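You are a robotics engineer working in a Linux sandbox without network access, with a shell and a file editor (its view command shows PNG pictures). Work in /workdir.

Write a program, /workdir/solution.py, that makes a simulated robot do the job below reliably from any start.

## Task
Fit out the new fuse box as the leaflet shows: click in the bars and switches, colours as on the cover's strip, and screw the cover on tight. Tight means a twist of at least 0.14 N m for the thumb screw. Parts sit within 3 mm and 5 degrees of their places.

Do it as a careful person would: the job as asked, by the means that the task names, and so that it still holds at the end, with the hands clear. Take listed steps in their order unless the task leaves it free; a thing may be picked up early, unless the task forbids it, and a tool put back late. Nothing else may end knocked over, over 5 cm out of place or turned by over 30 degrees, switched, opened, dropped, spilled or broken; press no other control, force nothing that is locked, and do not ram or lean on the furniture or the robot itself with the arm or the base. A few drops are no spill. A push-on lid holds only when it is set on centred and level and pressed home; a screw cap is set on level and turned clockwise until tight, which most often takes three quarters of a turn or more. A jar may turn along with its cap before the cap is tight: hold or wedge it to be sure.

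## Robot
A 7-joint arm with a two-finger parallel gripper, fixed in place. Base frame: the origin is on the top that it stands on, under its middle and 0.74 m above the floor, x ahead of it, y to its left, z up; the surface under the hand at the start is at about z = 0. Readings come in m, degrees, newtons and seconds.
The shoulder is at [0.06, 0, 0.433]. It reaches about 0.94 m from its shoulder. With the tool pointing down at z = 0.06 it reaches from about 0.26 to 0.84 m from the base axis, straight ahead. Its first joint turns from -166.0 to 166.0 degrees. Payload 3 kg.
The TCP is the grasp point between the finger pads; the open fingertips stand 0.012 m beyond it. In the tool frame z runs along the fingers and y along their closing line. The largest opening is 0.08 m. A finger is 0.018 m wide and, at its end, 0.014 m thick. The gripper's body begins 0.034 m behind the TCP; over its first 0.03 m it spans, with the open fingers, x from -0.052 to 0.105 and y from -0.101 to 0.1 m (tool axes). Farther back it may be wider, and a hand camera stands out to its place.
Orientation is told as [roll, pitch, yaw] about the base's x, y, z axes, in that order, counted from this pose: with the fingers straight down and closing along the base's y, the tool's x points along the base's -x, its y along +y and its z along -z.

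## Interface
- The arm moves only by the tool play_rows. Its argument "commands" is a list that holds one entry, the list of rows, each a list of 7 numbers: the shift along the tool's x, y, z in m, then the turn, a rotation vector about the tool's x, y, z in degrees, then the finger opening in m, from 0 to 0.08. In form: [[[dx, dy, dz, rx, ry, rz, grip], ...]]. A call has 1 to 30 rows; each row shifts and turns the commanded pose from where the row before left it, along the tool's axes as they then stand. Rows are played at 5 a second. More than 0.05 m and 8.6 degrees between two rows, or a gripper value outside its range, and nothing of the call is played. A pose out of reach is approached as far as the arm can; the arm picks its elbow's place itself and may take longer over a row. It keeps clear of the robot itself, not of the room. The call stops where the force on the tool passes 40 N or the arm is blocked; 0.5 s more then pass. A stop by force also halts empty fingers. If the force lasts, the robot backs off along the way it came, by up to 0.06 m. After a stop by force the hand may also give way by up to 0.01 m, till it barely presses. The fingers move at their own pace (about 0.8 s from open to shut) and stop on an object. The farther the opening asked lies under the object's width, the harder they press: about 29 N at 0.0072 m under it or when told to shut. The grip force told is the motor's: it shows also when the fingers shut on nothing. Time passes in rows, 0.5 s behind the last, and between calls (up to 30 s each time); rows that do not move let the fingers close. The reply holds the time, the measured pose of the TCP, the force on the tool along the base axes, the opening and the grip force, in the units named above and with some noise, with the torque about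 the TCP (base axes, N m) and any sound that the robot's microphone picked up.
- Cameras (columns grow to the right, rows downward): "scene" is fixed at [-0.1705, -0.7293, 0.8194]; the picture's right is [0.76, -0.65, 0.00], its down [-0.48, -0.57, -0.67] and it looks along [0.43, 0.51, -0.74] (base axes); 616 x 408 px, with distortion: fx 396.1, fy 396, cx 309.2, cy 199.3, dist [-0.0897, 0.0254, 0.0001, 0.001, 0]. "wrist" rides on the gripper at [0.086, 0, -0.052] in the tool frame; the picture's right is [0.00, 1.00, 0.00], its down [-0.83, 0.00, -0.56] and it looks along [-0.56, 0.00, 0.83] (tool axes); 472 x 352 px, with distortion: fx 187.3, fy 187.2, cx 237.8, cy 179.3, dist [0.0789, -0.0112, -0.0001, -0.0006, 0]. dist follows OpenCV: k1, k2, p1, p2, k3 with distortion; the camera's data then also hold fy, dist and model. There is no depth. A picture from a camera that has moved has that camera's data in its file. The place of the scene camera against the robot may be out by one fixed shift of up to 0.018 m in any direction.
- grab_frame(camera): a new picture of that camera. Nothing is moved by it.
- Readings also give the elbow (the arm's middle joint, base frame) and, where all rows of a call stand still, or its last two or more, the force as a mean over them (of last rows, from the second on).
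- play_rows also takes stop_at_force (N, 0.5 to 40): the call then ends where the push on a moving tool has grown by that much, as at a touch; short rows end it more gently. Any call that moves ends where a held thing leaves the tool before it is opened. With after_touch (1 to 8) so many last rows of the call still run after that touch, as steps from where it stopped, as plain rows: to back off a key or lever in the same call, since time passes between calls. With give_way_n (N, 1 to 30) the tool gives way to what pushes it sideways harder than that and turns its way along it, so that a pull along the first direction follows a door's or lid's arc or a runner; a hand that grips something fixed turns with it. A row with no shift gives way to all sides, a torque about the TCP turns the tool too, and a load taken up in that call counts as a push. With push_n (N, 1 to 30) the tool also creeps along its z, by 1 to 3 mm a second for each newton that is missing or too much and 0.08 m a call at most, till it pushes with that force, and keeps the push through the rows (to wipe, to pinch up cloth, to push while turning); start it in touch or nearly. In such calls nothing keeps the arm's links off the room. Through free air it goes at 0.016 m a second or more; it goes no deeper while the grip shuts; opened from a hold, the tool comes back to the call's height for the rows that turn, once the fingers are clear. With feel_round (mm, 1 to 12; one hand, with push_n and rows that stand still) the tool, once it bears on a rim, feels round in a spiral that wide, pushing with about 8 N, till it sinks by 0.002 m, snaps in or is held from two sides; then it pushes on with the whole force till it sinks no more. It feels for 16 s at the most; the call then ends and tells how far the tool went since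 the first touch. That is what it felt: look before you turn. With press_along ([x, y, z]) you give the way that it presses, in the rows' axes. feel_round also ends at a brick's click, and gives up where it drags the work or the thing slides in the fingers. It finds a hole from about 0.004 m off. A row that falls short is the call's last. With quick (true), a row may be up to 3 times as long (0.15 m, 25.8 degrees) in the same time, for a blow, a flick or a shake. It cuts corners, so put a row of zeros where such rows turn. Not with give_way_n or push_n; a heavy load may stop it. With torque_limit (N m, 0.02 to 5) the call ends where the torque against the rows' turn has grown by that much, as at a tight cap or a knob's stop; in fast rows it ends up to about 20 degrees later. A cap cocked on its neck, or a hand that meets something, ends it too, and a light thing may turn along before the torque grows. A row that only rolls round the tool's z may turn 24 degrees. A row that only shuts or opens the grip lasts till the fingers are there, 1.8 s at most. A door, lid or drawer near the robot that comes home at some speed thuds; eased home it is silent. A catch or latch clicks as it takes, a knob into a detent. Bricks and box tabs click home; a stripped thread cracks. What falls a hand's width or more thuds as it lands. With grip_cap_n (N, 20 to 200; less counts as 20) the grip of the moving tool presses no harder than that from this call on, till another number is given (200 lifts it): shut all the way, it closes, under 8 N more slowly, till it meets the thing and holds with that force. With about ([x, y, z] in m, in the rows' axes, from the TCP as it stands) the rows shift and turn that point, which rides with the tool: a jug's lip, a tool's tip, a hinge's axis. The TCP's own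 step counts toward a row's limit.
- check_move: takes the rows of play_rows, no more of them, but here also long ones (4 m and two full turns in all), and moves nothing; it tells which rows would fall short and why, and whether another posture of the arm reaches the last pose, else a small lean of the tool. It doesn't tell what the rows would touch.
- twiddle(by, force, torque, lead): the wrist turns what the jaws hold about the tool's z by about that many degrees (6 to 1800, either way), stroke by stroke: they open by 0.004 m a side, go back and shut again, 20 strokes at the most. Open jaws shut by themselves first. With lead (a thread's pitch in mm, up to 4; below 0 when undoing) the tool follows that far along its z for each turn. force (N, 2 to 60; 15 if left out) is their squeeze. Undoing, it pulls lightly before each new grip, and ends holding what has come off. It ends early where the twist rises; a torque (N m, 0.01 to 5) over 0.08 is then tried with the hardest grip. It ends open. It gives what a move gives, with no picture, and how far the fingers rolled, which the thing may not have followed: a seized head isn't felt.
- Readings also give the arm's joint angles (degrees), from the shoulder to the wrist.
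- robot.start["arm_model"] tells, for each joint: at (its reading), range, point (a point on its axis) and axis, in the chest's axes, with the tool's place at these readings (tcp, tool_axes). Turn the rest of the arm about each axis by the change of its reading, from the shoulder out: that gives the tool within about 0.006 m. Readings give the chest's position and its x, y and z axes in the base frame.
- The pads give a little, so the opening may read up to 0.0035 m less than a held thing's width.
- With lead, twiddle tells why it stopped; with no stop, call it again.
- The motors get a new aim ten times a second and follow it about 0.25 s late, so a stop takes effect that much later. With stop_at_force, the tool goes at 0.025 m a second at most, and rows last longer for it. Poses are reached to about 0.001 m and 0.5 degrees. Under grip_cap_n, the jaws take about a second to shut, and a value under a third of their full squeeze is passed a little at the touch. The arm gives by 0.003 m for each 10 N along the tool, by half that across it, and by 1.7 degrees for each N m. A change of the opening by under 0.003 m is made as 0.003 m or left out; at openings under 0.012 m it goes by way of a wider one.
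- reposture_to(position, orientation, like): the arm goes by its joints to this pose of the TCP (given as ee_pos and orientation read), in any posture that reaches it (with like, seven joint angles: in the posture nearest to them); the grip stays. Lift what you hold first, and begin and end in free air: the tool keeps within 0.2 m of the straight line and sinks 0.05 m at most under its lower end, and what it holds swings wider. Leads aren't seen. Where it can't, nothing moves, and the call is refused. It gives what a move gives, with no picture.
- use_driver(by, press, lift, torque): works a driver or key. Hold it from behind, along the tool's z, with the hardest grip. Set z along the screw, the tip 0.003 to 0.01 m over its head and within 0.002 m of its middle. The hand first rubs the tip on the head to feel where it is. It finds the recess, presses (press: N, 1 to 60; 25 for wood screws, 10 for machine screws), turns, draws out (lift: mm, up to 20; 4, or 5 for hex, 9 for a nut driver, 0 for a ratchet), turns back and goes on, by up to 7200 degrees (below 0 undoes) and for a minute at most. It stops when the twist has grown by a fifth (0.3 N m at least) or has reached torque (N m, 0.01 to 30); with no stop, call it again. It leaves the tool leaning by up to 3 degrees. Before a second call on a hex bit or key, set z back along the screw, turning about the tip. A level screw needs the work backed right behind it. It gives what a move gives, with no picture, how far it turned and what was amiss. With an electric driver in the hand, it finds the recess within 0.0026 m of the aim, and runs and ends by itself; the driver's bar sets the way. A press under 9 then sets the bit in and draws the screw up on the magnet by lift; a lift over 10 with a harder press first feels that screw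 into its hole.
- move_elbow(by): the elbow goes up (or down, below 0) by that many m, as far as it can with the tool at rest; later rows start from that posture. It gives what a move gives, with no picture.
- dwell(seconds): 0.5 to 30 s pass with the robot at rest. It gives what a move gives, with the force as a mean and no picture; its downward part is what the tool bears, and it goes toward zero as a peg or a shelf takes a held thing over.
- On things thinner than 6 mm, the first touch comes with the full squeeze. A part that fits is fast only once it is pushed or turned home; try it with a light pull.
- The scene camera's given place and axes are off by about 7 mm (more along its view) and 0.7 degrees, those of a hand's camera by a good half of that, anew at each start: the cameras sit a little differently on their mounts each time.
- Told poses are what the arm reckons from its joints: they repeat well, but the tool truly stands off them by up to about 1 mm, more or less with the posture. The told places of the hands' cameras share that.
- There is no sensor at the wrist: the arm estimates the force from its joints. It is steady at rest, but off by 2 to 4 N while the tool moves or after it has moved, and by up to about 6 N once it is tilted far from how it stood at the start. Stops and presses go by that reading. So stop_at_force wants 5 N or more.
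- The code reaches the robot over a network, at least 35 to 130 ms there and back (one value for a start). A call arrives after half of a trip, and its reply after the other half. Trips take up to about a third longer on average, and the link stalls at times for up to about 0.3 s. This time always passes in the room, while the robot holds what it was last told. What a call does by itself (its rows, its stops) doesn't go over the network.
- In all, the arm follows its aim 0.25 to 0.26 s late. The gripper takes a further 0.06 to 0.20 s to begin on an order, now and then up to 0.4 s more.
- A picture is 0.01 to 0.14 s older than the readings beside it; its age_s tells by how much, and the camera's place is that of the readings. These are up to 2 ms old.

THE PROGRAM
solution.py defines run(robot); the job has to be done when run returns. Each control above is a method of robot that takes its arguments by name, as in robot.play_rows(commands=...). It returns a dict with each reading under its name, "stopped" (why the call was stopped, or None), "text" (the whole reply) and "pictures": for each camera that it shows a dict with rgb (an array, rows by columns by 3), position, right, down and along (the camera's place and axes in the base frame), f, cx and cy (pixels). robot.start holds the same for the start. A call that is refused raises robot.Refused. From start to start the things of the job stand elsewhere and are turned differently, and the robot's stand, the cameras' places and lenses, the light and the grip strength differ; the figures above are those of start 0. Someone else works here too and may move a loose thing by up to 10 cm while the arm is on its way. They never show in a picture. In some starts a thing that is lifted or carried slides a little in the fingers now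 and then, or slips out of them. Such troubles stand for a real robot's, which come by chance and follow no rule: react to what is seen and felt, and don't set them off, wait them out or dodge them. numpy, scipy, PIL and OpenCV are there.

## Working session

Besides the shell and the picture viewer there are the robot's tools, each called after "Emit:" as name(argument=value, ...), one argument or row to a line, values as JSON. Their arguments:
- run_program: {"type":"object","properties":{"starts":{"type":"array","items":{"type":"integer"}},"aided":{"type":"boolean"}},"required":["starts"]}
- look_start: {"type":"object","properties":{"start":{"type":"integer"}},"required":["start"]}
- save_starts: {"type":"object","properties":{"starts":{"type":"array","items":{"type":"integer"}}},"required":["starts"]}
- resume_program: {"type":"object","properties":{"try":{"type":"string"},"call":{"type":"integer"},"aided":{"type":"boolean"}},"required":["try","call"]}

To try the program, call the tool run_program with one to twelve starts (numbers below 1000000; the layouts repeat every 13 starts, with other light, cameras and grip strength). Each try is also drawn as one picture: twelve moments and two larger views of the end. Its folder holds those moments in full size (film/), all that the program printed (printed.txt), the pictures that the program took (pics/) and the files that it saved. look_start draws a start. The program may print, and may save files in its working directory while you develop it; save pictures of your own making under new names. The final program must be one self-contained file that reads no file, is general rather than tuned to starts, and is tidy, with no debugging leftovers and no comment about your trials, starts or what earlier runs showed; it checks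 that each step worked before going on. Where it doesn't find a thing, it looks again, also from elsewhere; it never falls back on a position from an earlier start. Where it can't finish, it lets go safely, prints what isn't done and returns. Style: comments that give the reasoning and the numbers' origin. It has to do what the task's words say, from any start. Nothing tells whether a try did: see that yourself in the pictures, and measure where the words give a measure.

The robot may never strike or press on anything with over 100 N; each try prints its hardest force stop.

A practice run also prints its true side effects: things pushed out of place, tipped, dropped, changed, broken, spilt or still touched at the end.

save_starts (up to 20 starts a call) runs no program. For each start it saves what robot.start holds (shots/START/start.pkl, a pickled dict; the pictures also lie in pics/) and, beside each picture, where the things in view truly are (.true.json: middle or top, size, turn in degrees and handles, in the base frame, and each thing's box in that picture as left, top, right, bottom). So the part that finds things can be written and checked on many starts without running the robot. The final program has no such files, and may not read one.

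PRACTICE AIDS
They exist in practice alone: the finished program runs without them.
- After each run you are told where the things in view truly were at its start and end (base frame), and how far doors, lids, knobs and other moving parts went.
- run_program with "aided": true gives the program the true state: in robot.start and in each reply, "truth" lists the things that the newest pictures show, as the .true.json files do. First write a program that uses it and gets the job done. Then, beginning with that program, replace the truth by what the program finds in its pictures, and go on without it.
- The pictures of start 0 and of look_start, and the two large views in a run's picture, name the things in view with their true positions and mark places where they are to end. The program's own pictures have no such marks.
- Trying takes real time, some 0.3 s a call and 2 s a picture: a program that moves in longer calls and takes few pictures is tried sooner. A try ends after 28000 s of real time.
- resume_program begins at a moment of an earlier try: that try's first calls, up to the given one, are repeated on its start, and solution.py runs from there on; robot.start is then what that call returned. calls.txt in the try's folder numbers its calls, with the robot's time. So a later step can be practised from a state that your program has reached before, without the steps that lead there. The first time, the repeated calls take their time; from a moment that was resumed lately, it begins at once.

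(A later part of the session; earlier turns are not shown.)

```bash
cd /workdir; sed -n 860,1290p solution.py
```

```text
# ------------------------------------------------------------------ what lies on the bench

NARROW, WIDE, SCREW, RACK = 'breaker', 'wide switch', 'thumb screw', 'screw rack'
# The leaflet's list of parts: colour and width in modules of each switch.
SWITCHES = [('red', 2), ('purple', 2), ('green', 1), ('yellow', 1), ('orange', 1), *[('black', 1)] * 2, *[('blue', 1)] * 3]
# One model for each kind of thing, as it stands at the start, and how many the kit has.
MODELS = {model.name: model for model in (
    Thing('box', box_shape(), np.eye(4)), Thing('cover', cover_shape(), np.eye(4)),
    Thing('leaflet', leaflet_shape(), turn(x=60)), Thing(RACK, rack_shape(), np.eye(4)),
    Thing('neutral bar', bar_shape('blue'), np.eye(4)), Thing('earth bar', bar_shape('green'), np.eye(4)),
    Thing('busbar', busbar_shape(), np.eye(4)), Thing(WIDE, breaker_shape(2), np.eye(4)),
    Thing(NARROW, breaker_shape(1), np.eye(4)), Thing(SCREW, screw_shape(), np.eye(4)))}
KIT = {**dict.fromkeys(MODELS, 1), WIDE: 2, NARROW: 8, SCREW: 0}
RACK_HOLES = [shift(x, 0, 8) for x in (-25, 25)]
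# How a part can come to rest on the table.
RESTS = {**dict.fromkeys((NARROW, WIDE, *BAR_SEATS), [np.eye(4), turn(y=90), turn(y=-90), turn(x=90), turn(x=-90), turn(y=180)]),
         SCREW: [turn(y=90), turn(y=180)], 'cover': [np.eye(4)]}
# How a switch can lean on its neighbour.
LEANS = [turn(y=angle) for angle in (45, -45, 135, -135)] + [turn(x=45), turn(x=-45)]


def resting(model, tumble):
    """The model tumbled over, with its middle above the origin and its lowest point on the table."""
    tumbled = model.at(tumble)
    return model.at(shift(*-tumbled.middle[:2], -tumbled.bounds[0][2]) @ tumble)


def settled(thing):
    """The same for the way that the thing would come to rest from its present slant."""
    rest = max(RESTS[thing.name], key=lambda tumble: tumble[2, :3] @ thing.pose[2, :3])
    return resting(thing, turn(z=yaw_of(thing.pose @ inverse(rest))) @ rest)


def evidence(share, count):
    """Above 1 for a real thing; clutter matches up to half of a model's edges."""
    return (share - .46) * math.sqrt(min(count, 100))


def in_view(thing, photos, others):
    """The share of a thing (of the leaflet: of its lower half) that at least one of the photos has a free view of."""
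    points = carry(thing.pose, thing.shape.points[::7])
    points, seen = points[points[:, 2] < 140], False
    for photo in photos:
        rays = points - photo.pose[:3, 3]
        depth = render(photo.pose[:3, 3], unit(rays), others)[0]
        seen |= photo.inside(photo.project(points), 12) & (depth > np.linalg.norm(rays, axis=1))
    return seen.mean()


def candidates(model, photos, others, centre, reach, most=6):
    """Things like the model that the photos show round centre, each with the evidence for it."""
    found, eye = [], photos[0].eye
    finder, fix = Finder(model, photos, others), eye.fix
    coarse = round(finder.cell * 1.3)
    # One long edge, such as the table's, fits any model whose other edges are out of view.
    poses = [pose for _, pose in finder.search(centre, reach)
             if np.linalg.norm((pose[:3, 3] - SHOULDER)[:2]) < 920 and in_view(model.at(pose), photos, others) > .65]
    for pose in poses[:most]:
        if finder.cell > 5:
            pose = max(finder.peaks(pose[:2, 3], 40), key=lambda peak: peak[0], default=(0, pose))[1]
        for flip in (0, 180) if len(finder.yaws) < 36 else (0,):
            thing = model.at(pose @ turn(z=flip))
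            (share,), (count,) = fit([thing], photos, others, radii=(coarse, .7 * coarse, 4, 3, 2, 2),
                                     calibrate=not eye.calibrated)
            if (evidence(share, count) > 1 and not any(overlap(thing, other) for other in others)
                    and in_view(thing, photos, others) > .6):
                colours = colours_of(thing, model.shape.tone, photos, others)
                # A nearly whole outline counts even where shade or print spoils the colour.
                if evidence(share, count) > 4 or colours and np.median(affinity(np.concatenate(colours), model.shape.tone)) > .3:
                    found.append((evidence(share, count), thing))
            eye.fix = fix
    return sorted(found, key=lambda pair: -pair[0])


def cuts_into(thing, other):
    """Whether a part would reach well into one of the solid things. The leaflet is solid, too, and its drawings look like parts."""
    if other.name == 'leaflet':
        x, _, z = carry(inverse(other.pose) @ thing.pose, thing.shape.vertices).T
        return ((abs(x) < other.shape.high[0]) & (z < -8)).any()
    return other.name in ('box', NARROW, WIDE) and overlap(thing, other) and gap(thing, other) < -5


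def fit_freely(thing, photos, others):
    """Fit a part that may lean any way. Returns the evidence for it, less if nothing bears it or it is inside something."""
    (share,), (count,) = fit([thing], photos, others, (20, 20, 8, 12, 12, 15), (max(6, thing.shape.radius // 15), 5, 4, 3, 2, 2))
    colours = colours_of(thing, thing.shape.tone, photos, others)
    if (not colours or np.median(affinity(np.concatenate(colours), thing.shape.tone)) < .3 or in_view(thing, photos, others) < .55
            or any(cuts_into(thing, other) for other in others)):
        return 0.0
    afloat = min(lowest([thing]), room([thing], [other for other in others if other.name not in ('leaflet', 'wall')]))
    return evidence(share, count / len(photos)) - max(abs(afloat) - 3, 0) / 8


def glimpses(thing, photo, others, centre, reach):
    """Poses in which a photo may show a fallen part, on the table, on top of something or leaning, the likeliest first."""
    found, leans = [], [(lean, 0) for lean in LEANS if thing.name in (NARROW, WIDE)]
    for tumble, height in [*itertools.product(RESTS[thing.name], (0, 20, 40)), *leans]:
        model = thing.at(shift(z=height) @ resting(thing, tumble).pose)
        hiding = [other for other in others if not height or other.name not in ('box', 'cover', RACK)]
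        for _, pose in Finder(model, [photo], hiding).search(centre, reach)[:3]:
            for flip in (0, 180) if thing.name not in BAR_SEATS and tumble[2, 2] > .9 else (0,):
                seen = thing.at(pose @ turn(z=flip))
                found.append((fit_freely(seen, [photo], others), seen))
    return [seen for strength, seen in sorted(found, key=lambda pair: -pair[0]) if strength > .6]


def pin_down(guesses, photos, others):
    """The pose of a fallen part that agrees with photos from several sides, or None."""
    def attempt(seen):
        return fit_freely(seen, photos, others), seen

    strength, best = max(map(attempt, guesses), key=lambda pair: pair[0])
    for _ in range(3):
        middle = shift(*best.middle)
        jolts = [best.at(middle @ untwist(six) @ inverse(middle) @ best.pose)
                 for step in (8, -8) for six in np.diag([1, 1, 1, 2, 2, 2]) * step]
        before, (strength, best) = strength, max((strength, best), *map(attempt, jolts), key=lambda pair: pair[0])
        if strength < before + .2:
            break
    # Most parts end flat on the table, and knowing that makes the fit more exact.
    flat = best.at(shift(*best.middle[:2]) @ settled(best).pose)
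    (share,), (count,) = fit([flat], photos, others)
    if evidence(share, count / len(photos)) > max(strength - .4, 1.5):
        return flat.pose
    return best.pose if strength > 1.5 else None


class Bench:
    """The loose things that have been found, kept up to date from wrist photos.

    A part that has been fitted becomes part of the box's shape."""

    def __init__(self):
        self.things, self.wanted, self.fixtures = [], dict(KIT), [STAND]

    def named(self, *names):
        return [thing for thing in self.things if thing.name in names]

    @property
    def box(self):
        return self.named('box')[0]

    @property
    def tall(self):
        """What reaches into the height of travel."""
        return self.fixtures + self.named('leaflet') + [bar for bar in self.named('busbar') if abs(bar.pose[2, 0]) > .9]

    def but(self, *things):
        return [thing for thing in self.fixtures + self.things if thing not in things and not thing.lost]

    def missing(self, names=KIT):
        return [name for name in names if len(self.named(name)) < self.wanted[name]]

    def discover(self, names, photos, centre=(400, 0), reach=700):
        """Add what the photos show of the kinds still missing, the surest first."""
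        found = [pair for name in self.missing(names) for pair in candidates(
            MODELS[name], photos, self.but(), centre, reach, 4 + 5 * (self.wanted[name] - len(self.named(name))))]
        for strength, thing in sorted(found, key=lambda pair: -pair[0]):
            if self.missing([thing.name]) and not any(overlap(thing, other) for other in self.but()):
                thing.doubtful = strength < 2.5
                # A bar looks the same from both ends; as it is laid out, it points the way that the box does.
                if thing.name in BAR_SEATS and thing.pose[:3, 0] @ self.box.pose[:3, 0] < 0:
                    thing.pose = thing.pose @ turn(z=180)
                self.things.append(thing)
                self.note_colour(thing, photos)
                if thing.colours or thing.name == 'busbar':
                    self.refresh(thing, photos)

    def note_colour(self, thing, photos):
        """A switch's model takes on the colour seen; with a wrong one its two ends would be confused."""
        if thing.name in (NARROW, WIDE):
            modules = 1 + (thing.name == WIDE)
            thing.colours += colours_of(MODELS[thing.name].at(thing.pose), 'paint', photos, self.but(thing))
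            if thing.colours:
                thing.shape = breaker_shape(modules, min((colour for colour, width in SWITCHES if width == modules),
                                                         key=lambda colour: hue_cost(thing.colours, colour)))

    def refresh(self, thing, photos):
        """Fit a thing anew. True if it is seen, False if it is gone, None if the photos can't tell."""
        def attempt(start):
            moved = thing.at(thing.pose @ start)
            (share,), (count,) = fit([moved], photos, self.but(thing), (5, 5, .02, .02, .02, 4), (8, 5, 3, 2, 2))
            return share, count, moved.pose

        share, count, pose = first = attempt(np.eye(4))
        if thing.name in (NARROW, WIDE) and thing.pose[2, 2] > .9:
            share, count, pose = max(first, attempt(turn(z=180)), key=lambda one: one[0])
        elif thing.name == 'busbar':
            # One pin farther along, all but a ninth of it fits just as well.
            share, count, pose = next((one for x in (-MODULE, MODULE) if (one := attempt(shift(x)))[0] > share + .07), first)
        elif thing.name in ('box', 'cover') and share < .8:
            # Their long edges fit nearly as well when they have moved lengthwise, so only a clear gain counts.
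            others = (attempt(shift(x)) for x in (-9, 9, -18, 18))
            share, count, pose = next((one for one in others if one[0] > max(.8, share + .12)), first)
        # Where a thing is expected, less will do than in a search.
        if evidence(share + .15, count) > 1:
            thing.pose = pose
            self.note_colour(thing, photos)
            return True
        return False if count > 30 and share < .33 else None

    def join(self, thing, pose):
        self.things.remove(thing)
        self.wanted[thing.name] -= 1
        self.box.shape = self.box.shape.joined(thing.shape, pose)


class Table:
    """Where a thing may be set down: among the things that stand on the table, and on like wood near them."""
    CELL = 10

    def __init__(self, things, photos):
        self.grid = square_grid((350, 0), 80, self.CELL, 0)
        feet = np.concatenate([carry(thing.pose, thing.shape.vertices) for thing in things])
        among = cv2.fillConvexPoly(np.zeros(self.grid.shape[:2], np.uint8), cv2.convexHull(self.cells(feet[feet[:, 2] < 20])), 1)
        views, votes = np.zeros((2, *among.shape))
        hues = [shade(photo.sample(photo.project(self.grid), cv2.blur(photo.image, (3, 3))))[..., 1:] for photo in photos]
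        seen = [photo.inside(photo.project(self.grid)) & (photo.sample(photo.project(self.grid), photo.free_of([STAND, *things])) > .9)
                for photo in photos]
        wood = np.median(np.concatenate([hue[mask & (among > 0)] for hue, mask in zip(hues, seen)]), 0)
        for hue, mask in zip(hues, seen):
            views += mask
            votes += mask & (np.linalg.norm(hue - wood, axis=-1) < .5 * np.linalg.norm(wood))
        bare = cv2.medianBlur(np.uint8((votes > .6 * views) | among), 5) & cv2.dilate(among, np.ones((41, 41)))
        for thing in things:
            if thing.name == 'leaflet':
                # It stands at the back, where a wall may be near.
                bare[(self.grid - thing.pose[:3, 3]) @ unit(thing.pose[:3, 1] * (1, 1, 0)) > 60] = 0
        self.mask = cv2.erode(bare, np.ones((3, 3)))

    def cells(self, points):
        return np.round((points[:, :2] - self.grid[0, 0, :2]) / self.CELL).astype(np.int32).clip(0, len(self.grid) - 1)

    def overhang(self, things):
        """How far these things reach out beyond the table, where other furniture may stand."""
        columns, rows = self.cells(np.concatenate([carry(thing.pose, thing.shape.vertices) for thing in things])).T
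        return self.CELL * cv2.distanceTransform(1 - self.mask, cv2.DIST_L2, 3)[rows, columns].max()

    def bears(self, thing, share=.7):
        """Whether the thing, shrunk about its middle to this share of its size, lies over the table."""
        columns, rows = self.cells(thing.middle + (carry(thing.pose, thing.shape.vertices) - thing.middle) * share).T
        return self.mask[rows, columns].all()


def read_strip(cover, photos, others):
    """The switches' colours and places along the rail, as the cover's strip shows them."""
    colours = [colour for colour, modules in SWITCHES for _ in range(modules)]
    places = (np.arange(len(colours)) - (len(colours) - 1) / 2) * MODULE
    costs = []
    for x in places:
        patch = Thing('patch', Shape([label(x - 6.5, x + 6.5, STRIP_Y - 2.5, STRIP_Y + 2.5, COVER_TOP, 'paint')]), cover.pose)
        samples = colours_of(patch, 'paint', photos, others)
        if not samples:
            return None
        costs.append([hue_cost(samples, colour) for colour in colours])
    order = [colours[k] for k in linear_sum_assignment(costs)[1]]
    slots = []
    while order:
        colour, modules = order[0], dict(SWITCHES)[order[0]]
        if order[:modules] != [colour] * modules:
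            return None
        slots.append((colour, modules, places[:modules].mean()))
        order, places = order[modules:], places[modules:]
    return slots


# ------------------------------------------------------------------ planning

# The tool's pose in the thing's frame, the thing's width there, and the opening to come with.
# A light part turns square to the jaws as they shut, so they may come askew: by so much, in the tool's frame.
Grip = collections.namedtuple('Grip', 'pose width opening skew', defaults=[np.eye(4)])
# The toggles of fitted switches and the stand's plate reach up to 100. Long ways are gone higher still,
# since a part that swings in the fingers hangs lower than is known.
CLEAR_Z, TRAVEL_Z = 115.0, 135.0
BARS = ('neutral bar', 'earth bar')

# How each part is held to be fitted: TCP, width, and the opening at which it is let go in the box.
# A switch is held by its nose, a little to its free side, so that the fingers pass the last one's nose.
# The busbar's body lies too near the rail for a finger, so it is held by its middle pin.
FITTING = {**dict.fromkeys((NARROW, WIDE), ((-2.5, 0, 58), 45, 54)), **dict.fromkeys(BARS, ((0, 0, 24), 12, 15)),
           'busbar': ((0, 0, 29), 1.2, 5), 'cover': ((0, HANDLE_Y, 47), 10, 15), SCREW: ((0, 0, 32), 21.4, 28)}
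# All pairs of faces by which a thing can be moved: their middle, the turn that takes y to their normal, their distance.
X, Y, Z = turn(z=90), np.eye(4), turn(x=90)
PINCHES = {
    **{name: [(0, 0, 56, Y, 45), (0, 33, 22, Z, 44)] + [(0, y, z, X, width) for y, z in ((0, 50), (0, 30), (-25, 28), (25, 28))]
       for name, width in ((NARROW, 17.7), (WIDE, 35.7))},
    **dict.fromkeys(BARS, [pinch for x in (0, -32, 32) for pinch in ((x, 0, 10, Y, 12), (x, 0, 14.5, Z, 29))] + [(0, 0, 33, X, 74)]),
    'busbar': [pinch for x in (0, -36, 36, -72, 72) for pinch in ((x, 0, 10, Y, 12), (x, 0, 11.5, Z, 23))]
    + [(x, 0, 23, Y, 1.2) for x in range(-54, 55, MODULE)],
    SCREW: [(0, 0, z, turn(z=yaw), width) for z, width in ((24, 21.4), (6, 5), (-3, 5)) for yaw in range(0, 180, 30)]
    + [(0, 0, 14.5, Z, 29)],
    'cover': [(x, HANDLE_Y, 43, Y, 10) for x in (0, -35, 35)] + [(x, 54.2, 28, Y, 61.6) for x in (0, -70, 70)]
    + [(x, y, 28, X, 41) for x in (-129.5, 129.5) for y in (-11, 11)],
    'box': [(x, y, 38, Y, 3) for x in range(-120, 121, 30) for y in (-83.5, 83.5)]
    + [(x, 0, 69, normal, 15.6) for x in (-POST_X, POST_X) for normal in (X, Y)]}


def hand(tool, opening):
    return [Thing('fingers', finger_shape(round(opening)), tool), Thing('palm', PALM, tool)]


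def wrist_room(tool, others, enough):
    """The wrist's clearance from what is high enough to meet it. It lies 88 to the shoulder's side of the hand."""
    x, y, _ = carry(inverse(tool), SHOULDER)
    wrist = Thing('wrist', WRIST, tool @ turn(z=math.degrees(math.atan2(y, x))) @ shift(88, 0, -207) @ turn(x=90))
    return room([wrist], [other for other in others if other.name in ('leaflet', 'wall')], enough)


def fitting_grips(thing):
    if thing.name == SCREW and thing.pose[2, 2] < .9:
        # A fallen screw is taken with the hand leaning over its knob; it goes in with a lean of up to 47 degrees.
        return list(backed_off(thing, [grip for grip in pinches(thing, 52) if grip.pose[2, 2] < -.68 and grip.pose[2, 3] > 20]))
    point, width, least = FITTING[thing.name]
    ways = itertools.product(range(0, 360, 30), (0, 20, -20)) if thing.name == SCREW else ((0, 0), (180, 0))
    return [Grip(tool_pose(*point, *way), width, opening) for way in ways for opening in (width + 16, least)]


def pinches(thing, steepest=35):
    """All grips from above, leaning about the closing line by up to so many degrees."""
    grips = [Grip(shift(*point) @ normal @ tool_pose(0, 0, 0, 0, lean) @ turn(z=flip), width, min(width + 14, 80))
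             for *point, normal, width in PINCHES[thing.name] if abs((thing.pose @ normal)[2, 1]) < .45
             for lean in range(-180, 180, 5) for flip in (0, 180)]
    return [grip for grip in grips if -(thing.pose @ grip.pose)[2, 2] > math.cos(math.radians(steepest))]


def skewed(thing, grips):
    """The grips with the jaws turned by up to 36 degrees about the vertical, or tipped by 12."""
    for grip in grips:
        up = (thing.pose @ grip.pose)[2, :3]
        for skew in (*np.outer((18, -18, 36, -36), up), *np.cross((12 * up, -12 * up), (0, 1, 0))):
            yield grip._replace(skew=turn(*skew), opening=min(grip.opening + 8, 80))


def backed_off(thing, grips, *postures):
    """The grips, each moved along the fingers, or up, as far as the thing itself and the table require."""
    def bites(grip):
        # Both pads have to reach at least 3 mm on to the thing.
        x, y, z = carry(inverse(grip.pose), thing.shape.points).T
        between = y[(abs(x) < 8) & (z < 9) & (abs(y) < grip.opening / 2)]
        return len(between) and np.ptp(between) > grip.width - 2

    for grip in grips:
        down = -(thing.pose @ grip.pose)[2, :3]
        for back, up in ((0, 0), (2, 0), (4, 0), (0, 4), (6, 0), (8, 0), (0, 8), (12, 0), (0, 11)):
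            offset = shift(*-down * up) @ shift(z=-back)
            moved = grip._replace(pose=grip.pose @ offset, skew=inverse(offset) @ grip.skew @ offset)
            tools = [thing.pose @ moved.pose @ moved.skew] + [one.pose @ moved.pose for one in postures]
            if all(lowest(hand(tool, grip.opening)) > 1.5 for tool in tools) and room(hand(tools[0], grip.opening), [thing], 3) > 1.5:
                if bites(moved):
                    yield moved
                break


def raised(tool, opening, load=None, height=CLEAR_Z):
    """The tool's pose lifted until hand and load (given in the tool's frame) clear all that lies on the bench.

    Near the base the elbow can't fold enough for that, so there the hand also leans its wrist
    outward, about the lowest point, which then still comes straight down."""
    def bottom(pose):
        return lowest(hand(pose, opening) + ([load.at(pose @ load.pose)] if load else []))

    pivot, axis = shift(*tool[:2, 3], bottom(tool)), unit(np.cross((0, 0, 1), tool[:3, 3] - SHOULDER))
    for lean in range(0, 21, 2):
        pose = pivot @ turn(*axis * lean) @ inverse(pivot) @ tool
        pose = shift(z=max(0, height - bottom(pose))) @ pose
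        if elbow_and_wrist(pose)[0] > FOLDED + 6:
            break
    return pose


def above(thing, tool, opening):
    """The same for the empty hand over a thing that may stand taller."""
    return raised(tool, opening, height=max(thing.bounds[1][2] + 8, CLEAR_Z))


def leeway(thing, grip, others, lifted=True):
    """With how much to spare (about mm, up to 20) the hand gets down to this grip and up again."""
    tool, load = thing.pose @ grip.pose @ grip.skew, thing.at(inverse(grip.pose)) if lifted else None
    top = raised(tool, grip.opening, load)
    spare = -1 if any(max(apart(tool, snag)) < 11 for snag in thing.snags) else min(ease(tool), 3 * reach_left(top), 20)
    if spare > 0:
        fingers, palm = hand(tool, grip.opening)
        # The arm keeps its hand some 25 mm from its own stand.
        spare = min(spare, 4 * room([fingers], others, 5), 10 * lowest([fingers, palm]), 2 * (room([palm], others, 12) - 2),
                    gap(palm, STAND, 45) - 25, 2 * wrist_room(tool, others, 10))
    if spare > 0 and lifted:
        # Nothing under the stand's plate can be lifted.
        spare = min(spare, 2 * room([thing.at(shift(z=z) @ thing.pose) for z in (30, 65)], [STAND], 12) - 4)
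    return spare


def seat_leeway(thing, grip, seat, tall):
    """The same at the thing's seat. A screw goes in at any turn that has the fingers within 30 degrees of the box's y axis."""
    turns = yaw_of(grip.pose @ FINGERS_DOWN) + np.array((-30, 0, 30, 150, 180, 210)) if thing.name == SCREW else (0,)
    return max(leeway(thing.at(seat @ turn(z=-yaw)), grip, tall) for yaw in turns)


def seat_grips(thing, seat, tall):
    """The grips by which a part that lies like this can be fitted, each with its leeway at the seat."""
    rated = [(4 * seat_leeway(thing, grip, seat, tall), grip) for grip in fitting_grips(thing)
             if thing.pose[2, 2] > .96 or thing.name == SCREW]
    return [pair for pair in rated if pair[0] > 3]


def direct_grips(thing, seat, others, tall):
    """Those of them that also have room where the part lies, the roomiest first."""
    def merit(spare, grip):
        tool = thing.pose @ grip.pose
        return spare + grip.opening / 10 - 100 * (1 + tool[2, 2]) + ease(tool) / 1000

    rated = [(min(spare, leeway(thing, grip, others)), grip) for spare, grip in seat_grips(thing, seat, tall)]
    return sorted((pair for pair in rated if pair[0] > 3), key=lambda pair: -merit(*pair))


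def route(start, goal, opening, load, tall):
    """The way from start to goal, clear of the stand and the leaflet, or None. It is a list of legs, each a list of poses.

    A long way has three: up and out, round, in and down. Between them there is room to untwist the arm."""
    first, last = raised(start, opening, load), raised(goal, opening, load)
    least_reach = min(0, reach_left(first) - 1)

    def clear(tool, margin=4):
        parts = hand(tool, opening) + ([load.at(tool @ load.pose)] if load else [])
        return (reach_left(tool) > least_reach and lowest(parts) > CLEAR_Z - 4 and room(parts, tall, margin + 2) > margin
                and wrist_room(tool, tall, 2) > 0)

    # Repeated poses keep the lagging arm from cutting the corners.
    up, down = straight(start, first) + [first], [last] + straight(last, goal)
    if max(apart(first, last)) < 25 and clear(last):
```

```bash
cd /workdir; sed -n 1290,1720p solution.py
```

```text
    if max(apart(first, last)) < 25 and clear(last):
        return [up + arc(first, last) + down]
    ends = [to_polar(off_mast(raised(end, opening, load, TRAVEL_Z))) for end in (start, goal)]
    # Inside a radius of 420 the wrist is almost straight, so the turning is done farther out if there is room.
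    for rise, radii in itertools.product((0, 80, 160), ((420, 720), (420, 420), (360, 360), (320, 320))):
        out, over = (from_polar([end[0], np.clip(end[1], *radii), max(ends[0][2], ends[1][2]) + rise, *end[3:]]) for end in ends)
        legs = [arc(first, out), arc(out, over), arc(over, last)]
        if clear(out, 20) and clear(over, 20) and all(map(clear, itertools.chain(*legs))):
            return [up + legs[0], legs[1], legs[2] + down]
    return None


def free_spots(posture, near, yaws, others, table):
    """A resting thing moved to places on the table with room round it, the nearest first."""
    points = square_grid(near, 22, 30, 0).reshape(-1, 3)[:, :2]
    for point in points[np.argsort(np.linalg.norm(points - near[:2], axis=1))]:
        if 330 < np.linalg.norm(point - SHOULDER[:2]) < 720:
            for yaw in yaws:
                placed = posture.at(upright(*point, yaw) @ posture.pose)
                if table.bears(placed) and room([placed], others, 16) > 15:
                    yield placed


def lean_of(grip, *postures):
    """-1 for a hand that points straight down in all these postures of the thing, 0 if it is level in one."""
    return max((one.pose @ grip.pose)[2, 2] for one in postures)


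def rolling_grips(thing, posture, askew=False):
    """Grips that hold a part both as it lies and in this posture, were nothing else about."""
    grips = [grip for grip in pinches(thing, 52) if lean_of(grip, thing, posture) < -.6]
    return list(backed_off(thing, skewed(thing, grips) if askew else grips, posture))


def carrying_grips(thing, posture, others, askew):
    """Those of them that have room where the part lies, the best first."""
    def awkwardness(spare, grip):
        # A part held far from its middle tends to swing.
        return (40 * lean_of(grip, thing, posture) - spare + np.linalg.norm(grip.pose[:3, 3] - thing.shape.middle) / 5
                + apart(grip.skew, np.eye(4))[1] / 3)

    rated = [(leeway(thing, grip, others), grip) for grip in rolling_grips(thing, posture, askew)]
    return [grip for spare, grip in sorted(rated, key=lambda pair: awkwardness(*pair)) if spare > 2]


def carries(thing, seat, others, keep_out, table, tall):
    """Ways to carry a part to a free spot from which it can be fitted: grips, and the part as set down.

    The hand can roll a fallen part by a quarter turn about its closing line. Where one roll doesn't stand it up, it is
    first rolled on to another face. Where the hand has no room to lean, the part is first moved to where it has."""
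    def fits(posture):
        grips = sample([grip for _, grip in seat_grips(posture, seat, tall)], 16)
        return lambda placed: any(leeway(placed, grip, later) > 14 for grip in grips)

    def rolls(posture, targets):
        grips = [grip for target in targets for grip in rolling_grips(posture, target)]
        return lambda placed: any(ease(placed.pose @ grip.pose) > 60 and leeway(placed, grip, others) > 12 for grip in grips)

    later, now, goals = others + list(keep_out), settled(thing), [thing.at(np.eye(4))]
    yaws = (0, 30, -30, 60, -60, 90, *(180, 150, -150, 120, -120, -90) * bool(thing.pose[2, 2] < .9))
    rests = [resting(thing, tumble) for tumble in RESTS[thing.name]]
    if thing.name == SCREW:
        # From its head the hand can't roll a screw on to its side, but past the point where it topples.
        goals = rests[:1]
        steps = [resting(thing, turn(y=115))] * bool(now.pose[2, 2] < -.9)
    else:
        steps = [] if rolling_grips(now, *goals) else [rest for rest in rests
                                                       if rolling_grips(now, rest) and rolling_grips(rest, *goals)]
    aims = [(goal, fits(goal)) for goal in goals] + [(step, rolls(step, goals)) for step in steps] + [(step, bool) for step in steps]
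    if steps or now.pose[2, 2] < .9 and thing.name != SCREW:
        aims.append((now, rolls(now, steps or goals)))
    for askew, (posture, suits) in itertools.product((False, True), aims):
        grips = carrying_grips(thing, posture, others, askew)[:12]
        spots = free_spots(posture, thing.middle, yaw_of(seat) + np.array(yaws), later, table)
        ways = (([grip for grip in grips if leeway(placed, grip._replace(skew=np.eye(4)), others) > 5], placed)
                for placed in itertools.islice(spots, 3000 if grips else 0) if suits(placed))
        # A few ways, not next in line, in case the arm refuses the first.
        yield from itertools.islice((way for way in ways if way[0]), 0, 15, 7)


def nudges(thing, others, table):
    """Ways to draw a part out of a corner with the shut fingertips pressed on its top: their poses, and the slide.

    Short slides to where the part can be gripped in many ways come first, then those that gain the most room."""
    points = carry(thing.pose, thing.shape.points)
    # The cover has its window in the middle, so it is pressed on either side of that.
    spots = carry(thing.pose, np.array([(0, 54, 0), (0, HANDLE_Y, 0)])) if thing.name == 'cover' else [thing.middle]
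    tops = [shift(*spot[:2], points[np.linalg.norm((points - spot)[:, :2], axis=1) < 20, 2].max() + 14) for spot in spots]
    presses = [Grip(inverse(thing.pose) @ top @ tool_pose(0, 0, 0, yaw, lean), 0, 0)
               for lean in (0, 15, -15, 30) for top in tops for yaw in range(0, 360, 15)]
    presses = sample([press for press in presses if leeway(thing, press, others, False) > 2], 12)
    grips, ways = sample(rolling_grips(thing, settled(thing)), 20), []
    # What it touches already may guide it.
    margins = {other: min(3, gap(thing, other) - 4) for other in others}
    for heading in range(0, 360, 10):
        usable = presses
        for length in range(20, 241, 20):
            leg = turn(z=heading)[:3, 0] * length
            moved = thing.at(shift(*leg) @ thing.pose)
            if not table.bears(moved, 0) or any(gap(moved, other, 4) < margin for other, margin in margins.items()):
                break
            if not (usable := [press for press in usable if leeway(moved, press, others, False) > 2]):
                break
            free = np.mean([leeway(moved, grip, others) > 12 for grip in grips])
            ways.append((400 * free + 2 * room([moved], others) - length / 4, usable, leg))
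            if free > .4:
                break
    for _, usable, leg in sorted(ways, key=lambda way: -way[0])[:3]:
        yield from ((thing.pose @ press.pose, leg) for press in usable[:3])


def sweep(thing, legs):
    """The thing at steps along a slide."""
    ends = np.cumsum(legs, 0)
    return [thing.at(shift(*end - leg * share) @ thing.pose) for leg, end in zip(legs, ends) for share in (.75, .5, .25, 0)]


def drag_grips(thing, leg, others, table):
    """Grips to slide a thing by. A pull through its middle, from the leading side, doesn't turn it."""
    def awkwardness(grip):
        tool = thing.pose @ grip.pose
        lever = tool[:3, 3] - thing.middle
        return abs(np.cross(lever, unit(leg))[2]) - .3 * lever @ unit(leg) + 100 * (1 + tool[2, 2]) - min(ease(tool), 60) / 4

    for grip in backed_off(thing, sorted(pinches(thing), key=awkwardness)):
        before, after = (table.overhang(hand(shift(*way) @ thing.pose @ grip.pose, 0)[:1]) for way in (0 * leg, leg))
        if after <= max(before, 60) and all(leeway(moved, grip, others, False) > 2 for moved in (thing, *sweep(thing, [leg])[::-2])):
            yield grip


def slides(thing, merit, fixed, loose, table):
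    """Ways to slide a large thing over the table, the best first: one or two legs, and the parts in their way."""
    step = 20 * thing.pose[:3, :2] * [[1], [1], [0]]
    # Keep 25 mm from what has to stay and 12 mm from other parts, or at least come no nearer.
    margins = {other: min(25 if other in fixed else 12, gap(thing, other) - 1) for other in fixed + loose}

    @functools.cache
    def meets(cell):
        moved = thing.at(shift(*step @ cell) @ thing.pose)
        return {other for other, margin in margins.items() if gap(moved, other, margin + 1) < margin}

    ways = []
    for goal in itertools.product(range(-11, 12), repeat=2):
        moved = thing.at(shift(*step @ goal) @ thing.pose)
        if table.bears(moved) and meets(goal).isdisjoint(fixed) and (worth := merit(moved.pose)) > 0:
            for via in {(0, 0), (goal[0], 0), (0, goal[1])}:
                cells = np.r_[np.linspace((0, 0), via, 12), np.linspace(via, goal, 12)].round().astype(int)
                met = set().union(*(meets(tuple(cell)) for cell in cells))
                legs = [step @ leg for leg in (via, np.subtract(goal, via)) if np.any(leg)]
                if legs and met.isdisjoint(fixed):
                    bother = sum(6 if other.name in (NARROW, WIDE) else 2 for other in met)
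                    ways.append((worth - bother - sum(2 + .03 * np.linalg.norm(leg) for leg in legs), legs, met))
    for _, legs, met in sorted(ways, key=lambda way: -way[0])[:25]:
        starts = [thing, sweep(thing, legs)[3]]
        staying = [other for other in fixed + loose if other not in met]
        if all(next(drag_grips(start, leg, staying, table), None) for start, leg in zip(starts, legs)):
            yield legs, sorted(met, key=lambda other: -other.shape.radius)


def bar_seat(name):
    return shift(*BAR_SEATS[name][:2], FLOOR)


# The places in the box that bound all the work on it.
KEY_SEATS = [*((name, bar_seat(name)) for name in BAR_SEATS), *((NARROW, shift(x, 0, ON_RAIL)) for x in (0, -99, 99)),
             ('cover', shift(z=RIM)), *((SCREW, shift(x, 0, POST_TOP)) for x in (-POST_X, POST_X))]


def usual_seat(thing):
    return next(seat for name, seat in KEY_SEATS if name == thing.name.replace(WIDE, NARROW))


def box_merit(pose, tall):
    """How well the upright hand reaches all over a box at this pose. Parts hover with the TCP up to 120 high."""
    worst = 16
    for name, seat in KEY_SEATS:
        point, _, opening = FITTING[name]
        tool = max((pose @ seat @ tool_pose(*point, yaw) for yaw in (0, 180)), key=ease)
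        worst = min(worst, ease(tool), ease(shift(z=120 - tool[2, 3]) @ tool))
        if worst > 0:
            worst = min(worst, 4 * (room(hand(tool, opening), tall, 14) - 4))
    return worst


# ------------------------------------------------------------------ looking, gripping, moving

# How far a held thing may be off in the fingers. The pads set it square; as a rule it keeps the height
# and the slant that it stood with, but it can slide down, or swing about their line.
STEADY, SLID, SWUNG = (1.5, 1, .1, .1, .05, .5), (1.5, 1, 2.5, .1, .05, .5), (1.5, 1, 2.5, .1, 2, .5)


class Worker:
    """The arm, its camera and what they know of the bench."""

    def __init__(self, robot):
        self.arm, self.bench, self.table = Arm(robot), Bench(), None
        self.eye = Eye(inverse(self.arm.pose) @ camera_pose(robot.start['pictures']['wrist']))
        # The thing in the fingers, and how it is held.
        self.held = self.grip = None

    # ---------------------------------------------------------- moving

    @property
    def load(self):
        return self.held.at(inverse(self.grip.pose)) if self.held else None

    def holds(self, grip):
        """Whether the opening is that of the grip; the pads give by up to 3.5 mm."""
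        return max(grip.width - 3.8, .5) < self.arm.width < grip.width + min(3.6, .6 * grip.width)

    def check_hold(self):
        """Keep track of the held thing."""
        if self.held:
            self.held.pose = self.arm.pose @ self.load.pose
            if not self.holds(self.grip):
                thing = self.held
                self.arm.play([self.arm.aim] * 4)
                # Fingers that don't shut in that time still hold it, by other faces.
                thing.lost, self.held = True, thing if self.arm.width > .5 else None
                self.grip = self.grip._replace(width=self.arm.width, opening=min(self.arm.width + 14, 80))
                raise Trouble(f'the {thing.name} has slipped')

    def move(self, goal, step=45.0, **options):
        reached = self.arm.go(goal, step, **options)
        self.check_hold()
        return reached

    def feel_to(self, goal):
        """Go slowly and stop at a touch; the force reading is up to 4 N off while the arm moves."""
        return self.move(goal, 4.0, stop_at_force=9)

    def touch(self, goal):
        """Put the fingertips on something up to 5 mm under the goal. Hard on hard jolts, so that part is gone at 5 mm/s."""
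        if self.feel_to(goal):
            self.move(shift(z=-5) @ goal, 1.0, stop_at_force=7)

    def travel(self, goal, opening=None, then=()):
        """Go to a pose over the top of everything. False if that or what follows is out of reach."""
        arm = self.arm
        legs = route(arm.aim, goal, self.grip.width if self.held else opening, self.load,
                     [thing for thing in self.bench.tall if thing is not self.held])
        for leg in legs or ():
            if not self.held:
                arm.grip = float(opening)
            if leg is legs[-1] and not arm.can(leg + list(then)):
                return False
            reached = arm.play(leg)
            self.check_hold()
            if not reached:
                self.rise()
            # At the goal there may be little room, so only a wrist that has flipped is put right there.
            arm.untwist(50 if leg is legs[-1] else 15)
            self.check_hold()
            if not reached:
                raise Trouble('the arm was stopped on its way')
        return bool(legs)

    def rise(self, height=CLEAR_Z):
        self.move(raised(self.arm.aim, self.arm.width, self.load, height), 20.0)

    # ---------------------------------------------------------- looking

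    def photo(self):
        arm = self.arm
        return Photo(arm.robot.grab_frame(camera='wrist')['pictures']['wrist'], self.eye, arm.pose[:3, 3], arm.width)

    def look_at(self, point, spin=0.0, distance=280.0):
        """A photo of a point from about this distance, or None."""
        outward = unit((point - SHOULDER) * (1, 1, 0))
        tool = tool_pose(0, 0, 0, math.degrees(math.atan2(outward[1], outward[0])) + spin)
        # Aim with the upper half of the picture; the fingers hide some of the lower.
        ray = (tool @ self.eye.mount)[:3, :3] @ unit(np.array((0, -.15, 1)))
        tool[:3, 3] = point - distance * ray - carry(tool, self.eye.mount[:3, 3])
        for out, up in sorted(itertools.product(range(-300, 301, 30), (0, 60, 120)), key=lambda step: math.hypot(*step)):
            goal = off_mast(shift(*outward[:2] * out, up) @ tool)
            if ease(goal) > 20 and room(hand(goal, 0), self.bench.tall) > 25 and self.travel(goal, 0):
                return self.photo()
        return None

    def views(self, centre, reach, distance=280.0):
        """Photos that cover the table round centre, the nearest first, each with the point that it is aimed at."""
        points = square_grid(centre, 4, .75 * distance, 0).reshape(-1, 3)
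        offsets = np.linalg.norm(points - points[len(points) // 2], axis=1)
        for count, index in enumerate(np.argsort(offsets, kind='stable')):
            point = points[index]
            wanted = not count or (self.table.bears(MODELS[SCREW].at(shift(*point))) if self.table else point[0] > -100)
            if offsets[index] <= reach and wanted and 150 < np.linalg.norm((point - SHOULDER)[:2]) < 950:
                if photo := self.look_at(point, 90.0 * (count % 2), distance):
                    yield point, photo

    def survey(self):
        """Find the kit, and how the camera truly sits on the hand."""
        arm, bench, photos = self.arm, self.bench, []
        arm.grip = 0.0
        # Steep and slanting views in turn, all from higher than the leaflet stands.
        ring = [from_polar([azimuth, 380, 330, 0, 5, 0] if k % 2 else [azimuth, 420, 340, 0, 25, 0])
                for k, azimuth in enumerate(range(-70, 99, 21))]
        for pose in ring if to_polar(arm.pose)[0] < 14 else ring[::-1]:
            arm.play(arc(arm.aim, pose))
            photos.append(self.photo())
        bench.discover(['box'], photos)
        for point, photo in self.views((400, 0), 450, 480.0) if bench.missing(['box']) else ():
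            photos.append(photo)
            bench.discover(['box'], photos[-3:], point, 300)
            if not bench.missing(['box']):
                break
        if bench.missing(['box']):
            raise Trouble('the box is nowhere to be seen')
        fit(bench.things, photos, [STAND], radii=(8, 5, 3, 2, 2, 2), calibrate=True)
        self.eye.calibrated = True
        bench.discover(['cover'], photos, bench.box.middle, 480)
        # The leaflet leans behind the box. Anywhere else, the room's long edges could pass for it.
        behind = carry(bench.box.pose, (0, 260, 0))
        bench.discover(['leaflet'], photos, behind, 220)
        # Only views with the hand turned tell a shift of the camera from a shift of the box.
        for spin, distance in ((90, 230), (170, 280), (90, 300), (-70, 260)):
            if photo := self.look_at(bench.box.middle, spin, distance + 150 * bool(bench.missing(['leaflet']))):
                photos.append(photo)
                fit(bench.named('box', 'cover'), photos, bench.tall, radii=(9, 6, 4, 3, 2, 2), calibrate=True)
                bench.discover(['leaflet'], photos, behind, 220)
        for leaflet in bench.named('leaflet'):
            bench.refresh(leaflet, photos)
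        back = next((leaflet.pose for leaflet in bench.named('leaflet')), bench.box.pose @ shift(y=220))
        bench.fixtures = [STAND, Thing('wall', WALL, upright(*back[:2, 3], yaw_of(back)))]
        names = [name for name in KIT if name != 'leaflet']
        bench.discover(names, photos, bench.box.middle, 620)
        self.confirm()
        self.table = Table(bench.things, photos)
        self.complete(names, photos)
        self.table = Table(bench.things, photos)
        bench.things += [MODELS[SCREW].at(rack.pose @ hole) for rack in bench.named(RACK) for hole in RACK_HOLES]
        return True

    def shows_again(self, thing):
        """Clutter can pass for a part in one view, so a doubtful find has to show in another."""
        photos = (self.look_at(thing.middle, spin, 240) for spin in (45, 135))
        return any(photo and self.bench.refresh(thing, [photo]) for photo in photos)

    def confirm(self):
        for thing in [thing for thing in self.bench.things if thing.doubtful]:
            if not self.shows_again(thing):
                self.bench.things.remove(thing)
            thing.doubtful = False

    def complete(self, names, photos=None):
        """Look closer, all over the table, for the things of these kinds that are still missing."""
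        bench, photos = self.bench, [] if photos is None else photos
        for point, photo in self.views(bench.box.middle, 650) if bench.missing(names) else ():
            photos.append(photo)
            bench.discover(names, photos[-1:] + photos[-3:-1], point, 190)
            self.confirm()
            if not bench.missing(names):
                break

    def pick_out(self, thing, photo, centre):
        """Follow up what a photo seems to show of a fallen part from two more sides. Returns its pose, or None."""
        # It may have knocked its neighbours aside.
        self.check_round(thing.at(shift(*centre)), [photo])
        guesses = [guess for guess in glimpses(thing, photo, self.bench.but(thing), centre, 170) if self.table.bears(guess, 0)]
        for _ in range(2):
            if guesses:
                place, others = guesses[0].middle, self.bench.but(thing)
                near = [guess for guess in guesses if np.linalg.norm(guess.middle - place) < 45]
                guesses = [guess for guess in guesses if guess not in near]
                closer = [one for spin in (60, 150) if (one := self.look_at(place, spin, 180 + thing.shape.radius))]
                near = near[:4] + [guess for one in closer for guess in glimpses(thing, one, others, place, 40)[:4]]
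                if closer and (pose := pin_down(near, [photo, *closer], others)) is not None:
                    return pose
        return None

    def find_again(self, thing):
        """Search for a thing that is not where it was: round its old place first, then ever farther.

        Returns the photo that shows it."""
        bench, old, thing.lost = self.bench, thing.middle * (1, 1, 0), True
        if thing.name == SCREW:
            # A screw stands only in its rack, which may have been moved with it.
            rack = bench.named(RACK)[0]
            photo = self.find_again(rack)
            for hole in RACK_HOLES:
                thing.pose = rack.pose @ hole
                if room([thing], bench.but(rack), 1) > 0 and bench.refresh(thing, [photo]):
                    thing.lost = False
                    return photo
        distance = 380.0 if thing.shape.radius > 120 else 280.0
        sides = ((old, photo) for spin in (90, 170) if (photo := self.look_at(old, spin, distance)))
        for point, photo in itertools.chain(self.views(old, 0, distance), sides, self.views(old, 650, distance),
                                            self.views(old, 300, .7 * distance)):
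            pose = None
            if thing.name in ('box', 'cover', RACK):
                found = candidates(thing.at(np.eye(4)), [photo], bench.but(thing, *bench.named(SCREW)), point, 170, 3)
                pose = next((seen.pose for strength, seen in found
                             if self.table.bears(seen, 0) and (strength > 2.5 or self.shows_again(seen))), None)
            if pose is None and thing.name in RESTS:
                pose = self.pick_out(thing, photo, point)
            if pose is not None:
                # Several lost parts of one kind may be taken for each other.
                twins = [other for other in bench.named(thing.name) if other.lost]
                for other in twins if len(twins) > 1 else ():
                    other.colours = []
                thing.pose, thing.lost, thing.fresh = pose, False, True
                bench.note_colour(thing, [photo])
                return photo
        raise Stuck(f'the {thing.name} is nowhere to be seen')

    def check_round(self, thing, photos):
        """Measure a thing's neighbours anew; those that have gone are marked as lost."""
        for other in self.bench.but(thing, self.held, *self.bench.tall):
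            if gap(other, thing, 121) < 120:
                other.lost = self.bench.refresh(other, photos) is False

    # ---------------------------------------------------------- gripping

    def grasp(self, thing, grips, then=lambda grip: (), suits=lambda: True):
        """Take a thing by the first of the grips that the arm can do, with what is to follow. False if there is none."""
        arm = self.arm
        for grip in itertools.islice(grips, 8):
            tool = thing.pose @ grip.pose @ grip.skew
            if self.travel(above(thing, tool, grip.opening), grip.opening, [tool, *then(grip)]):
                break
            thing.snags.append(tool)
        else:
            return False
        photos = [self.photo()]
        seen = self.bench.refresh(thing, photos)
        thing.lost = seen is False or not (seen or thing.fresh)
        self.check_round(thing, photos)
        planned, tool, thing.fresh = tool, thing.pose @ grip.pose @ grip.skew, False
        if thing.lost or not suits() or max(apart(planned, tool)) > 12 or leeway(thing, grip, self.bench.but(thing), False) < 0:
            raise Trouble(f'the {thing.name} is not as it seemed')
        self.move(above(thing, tool, grip.opening))
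```

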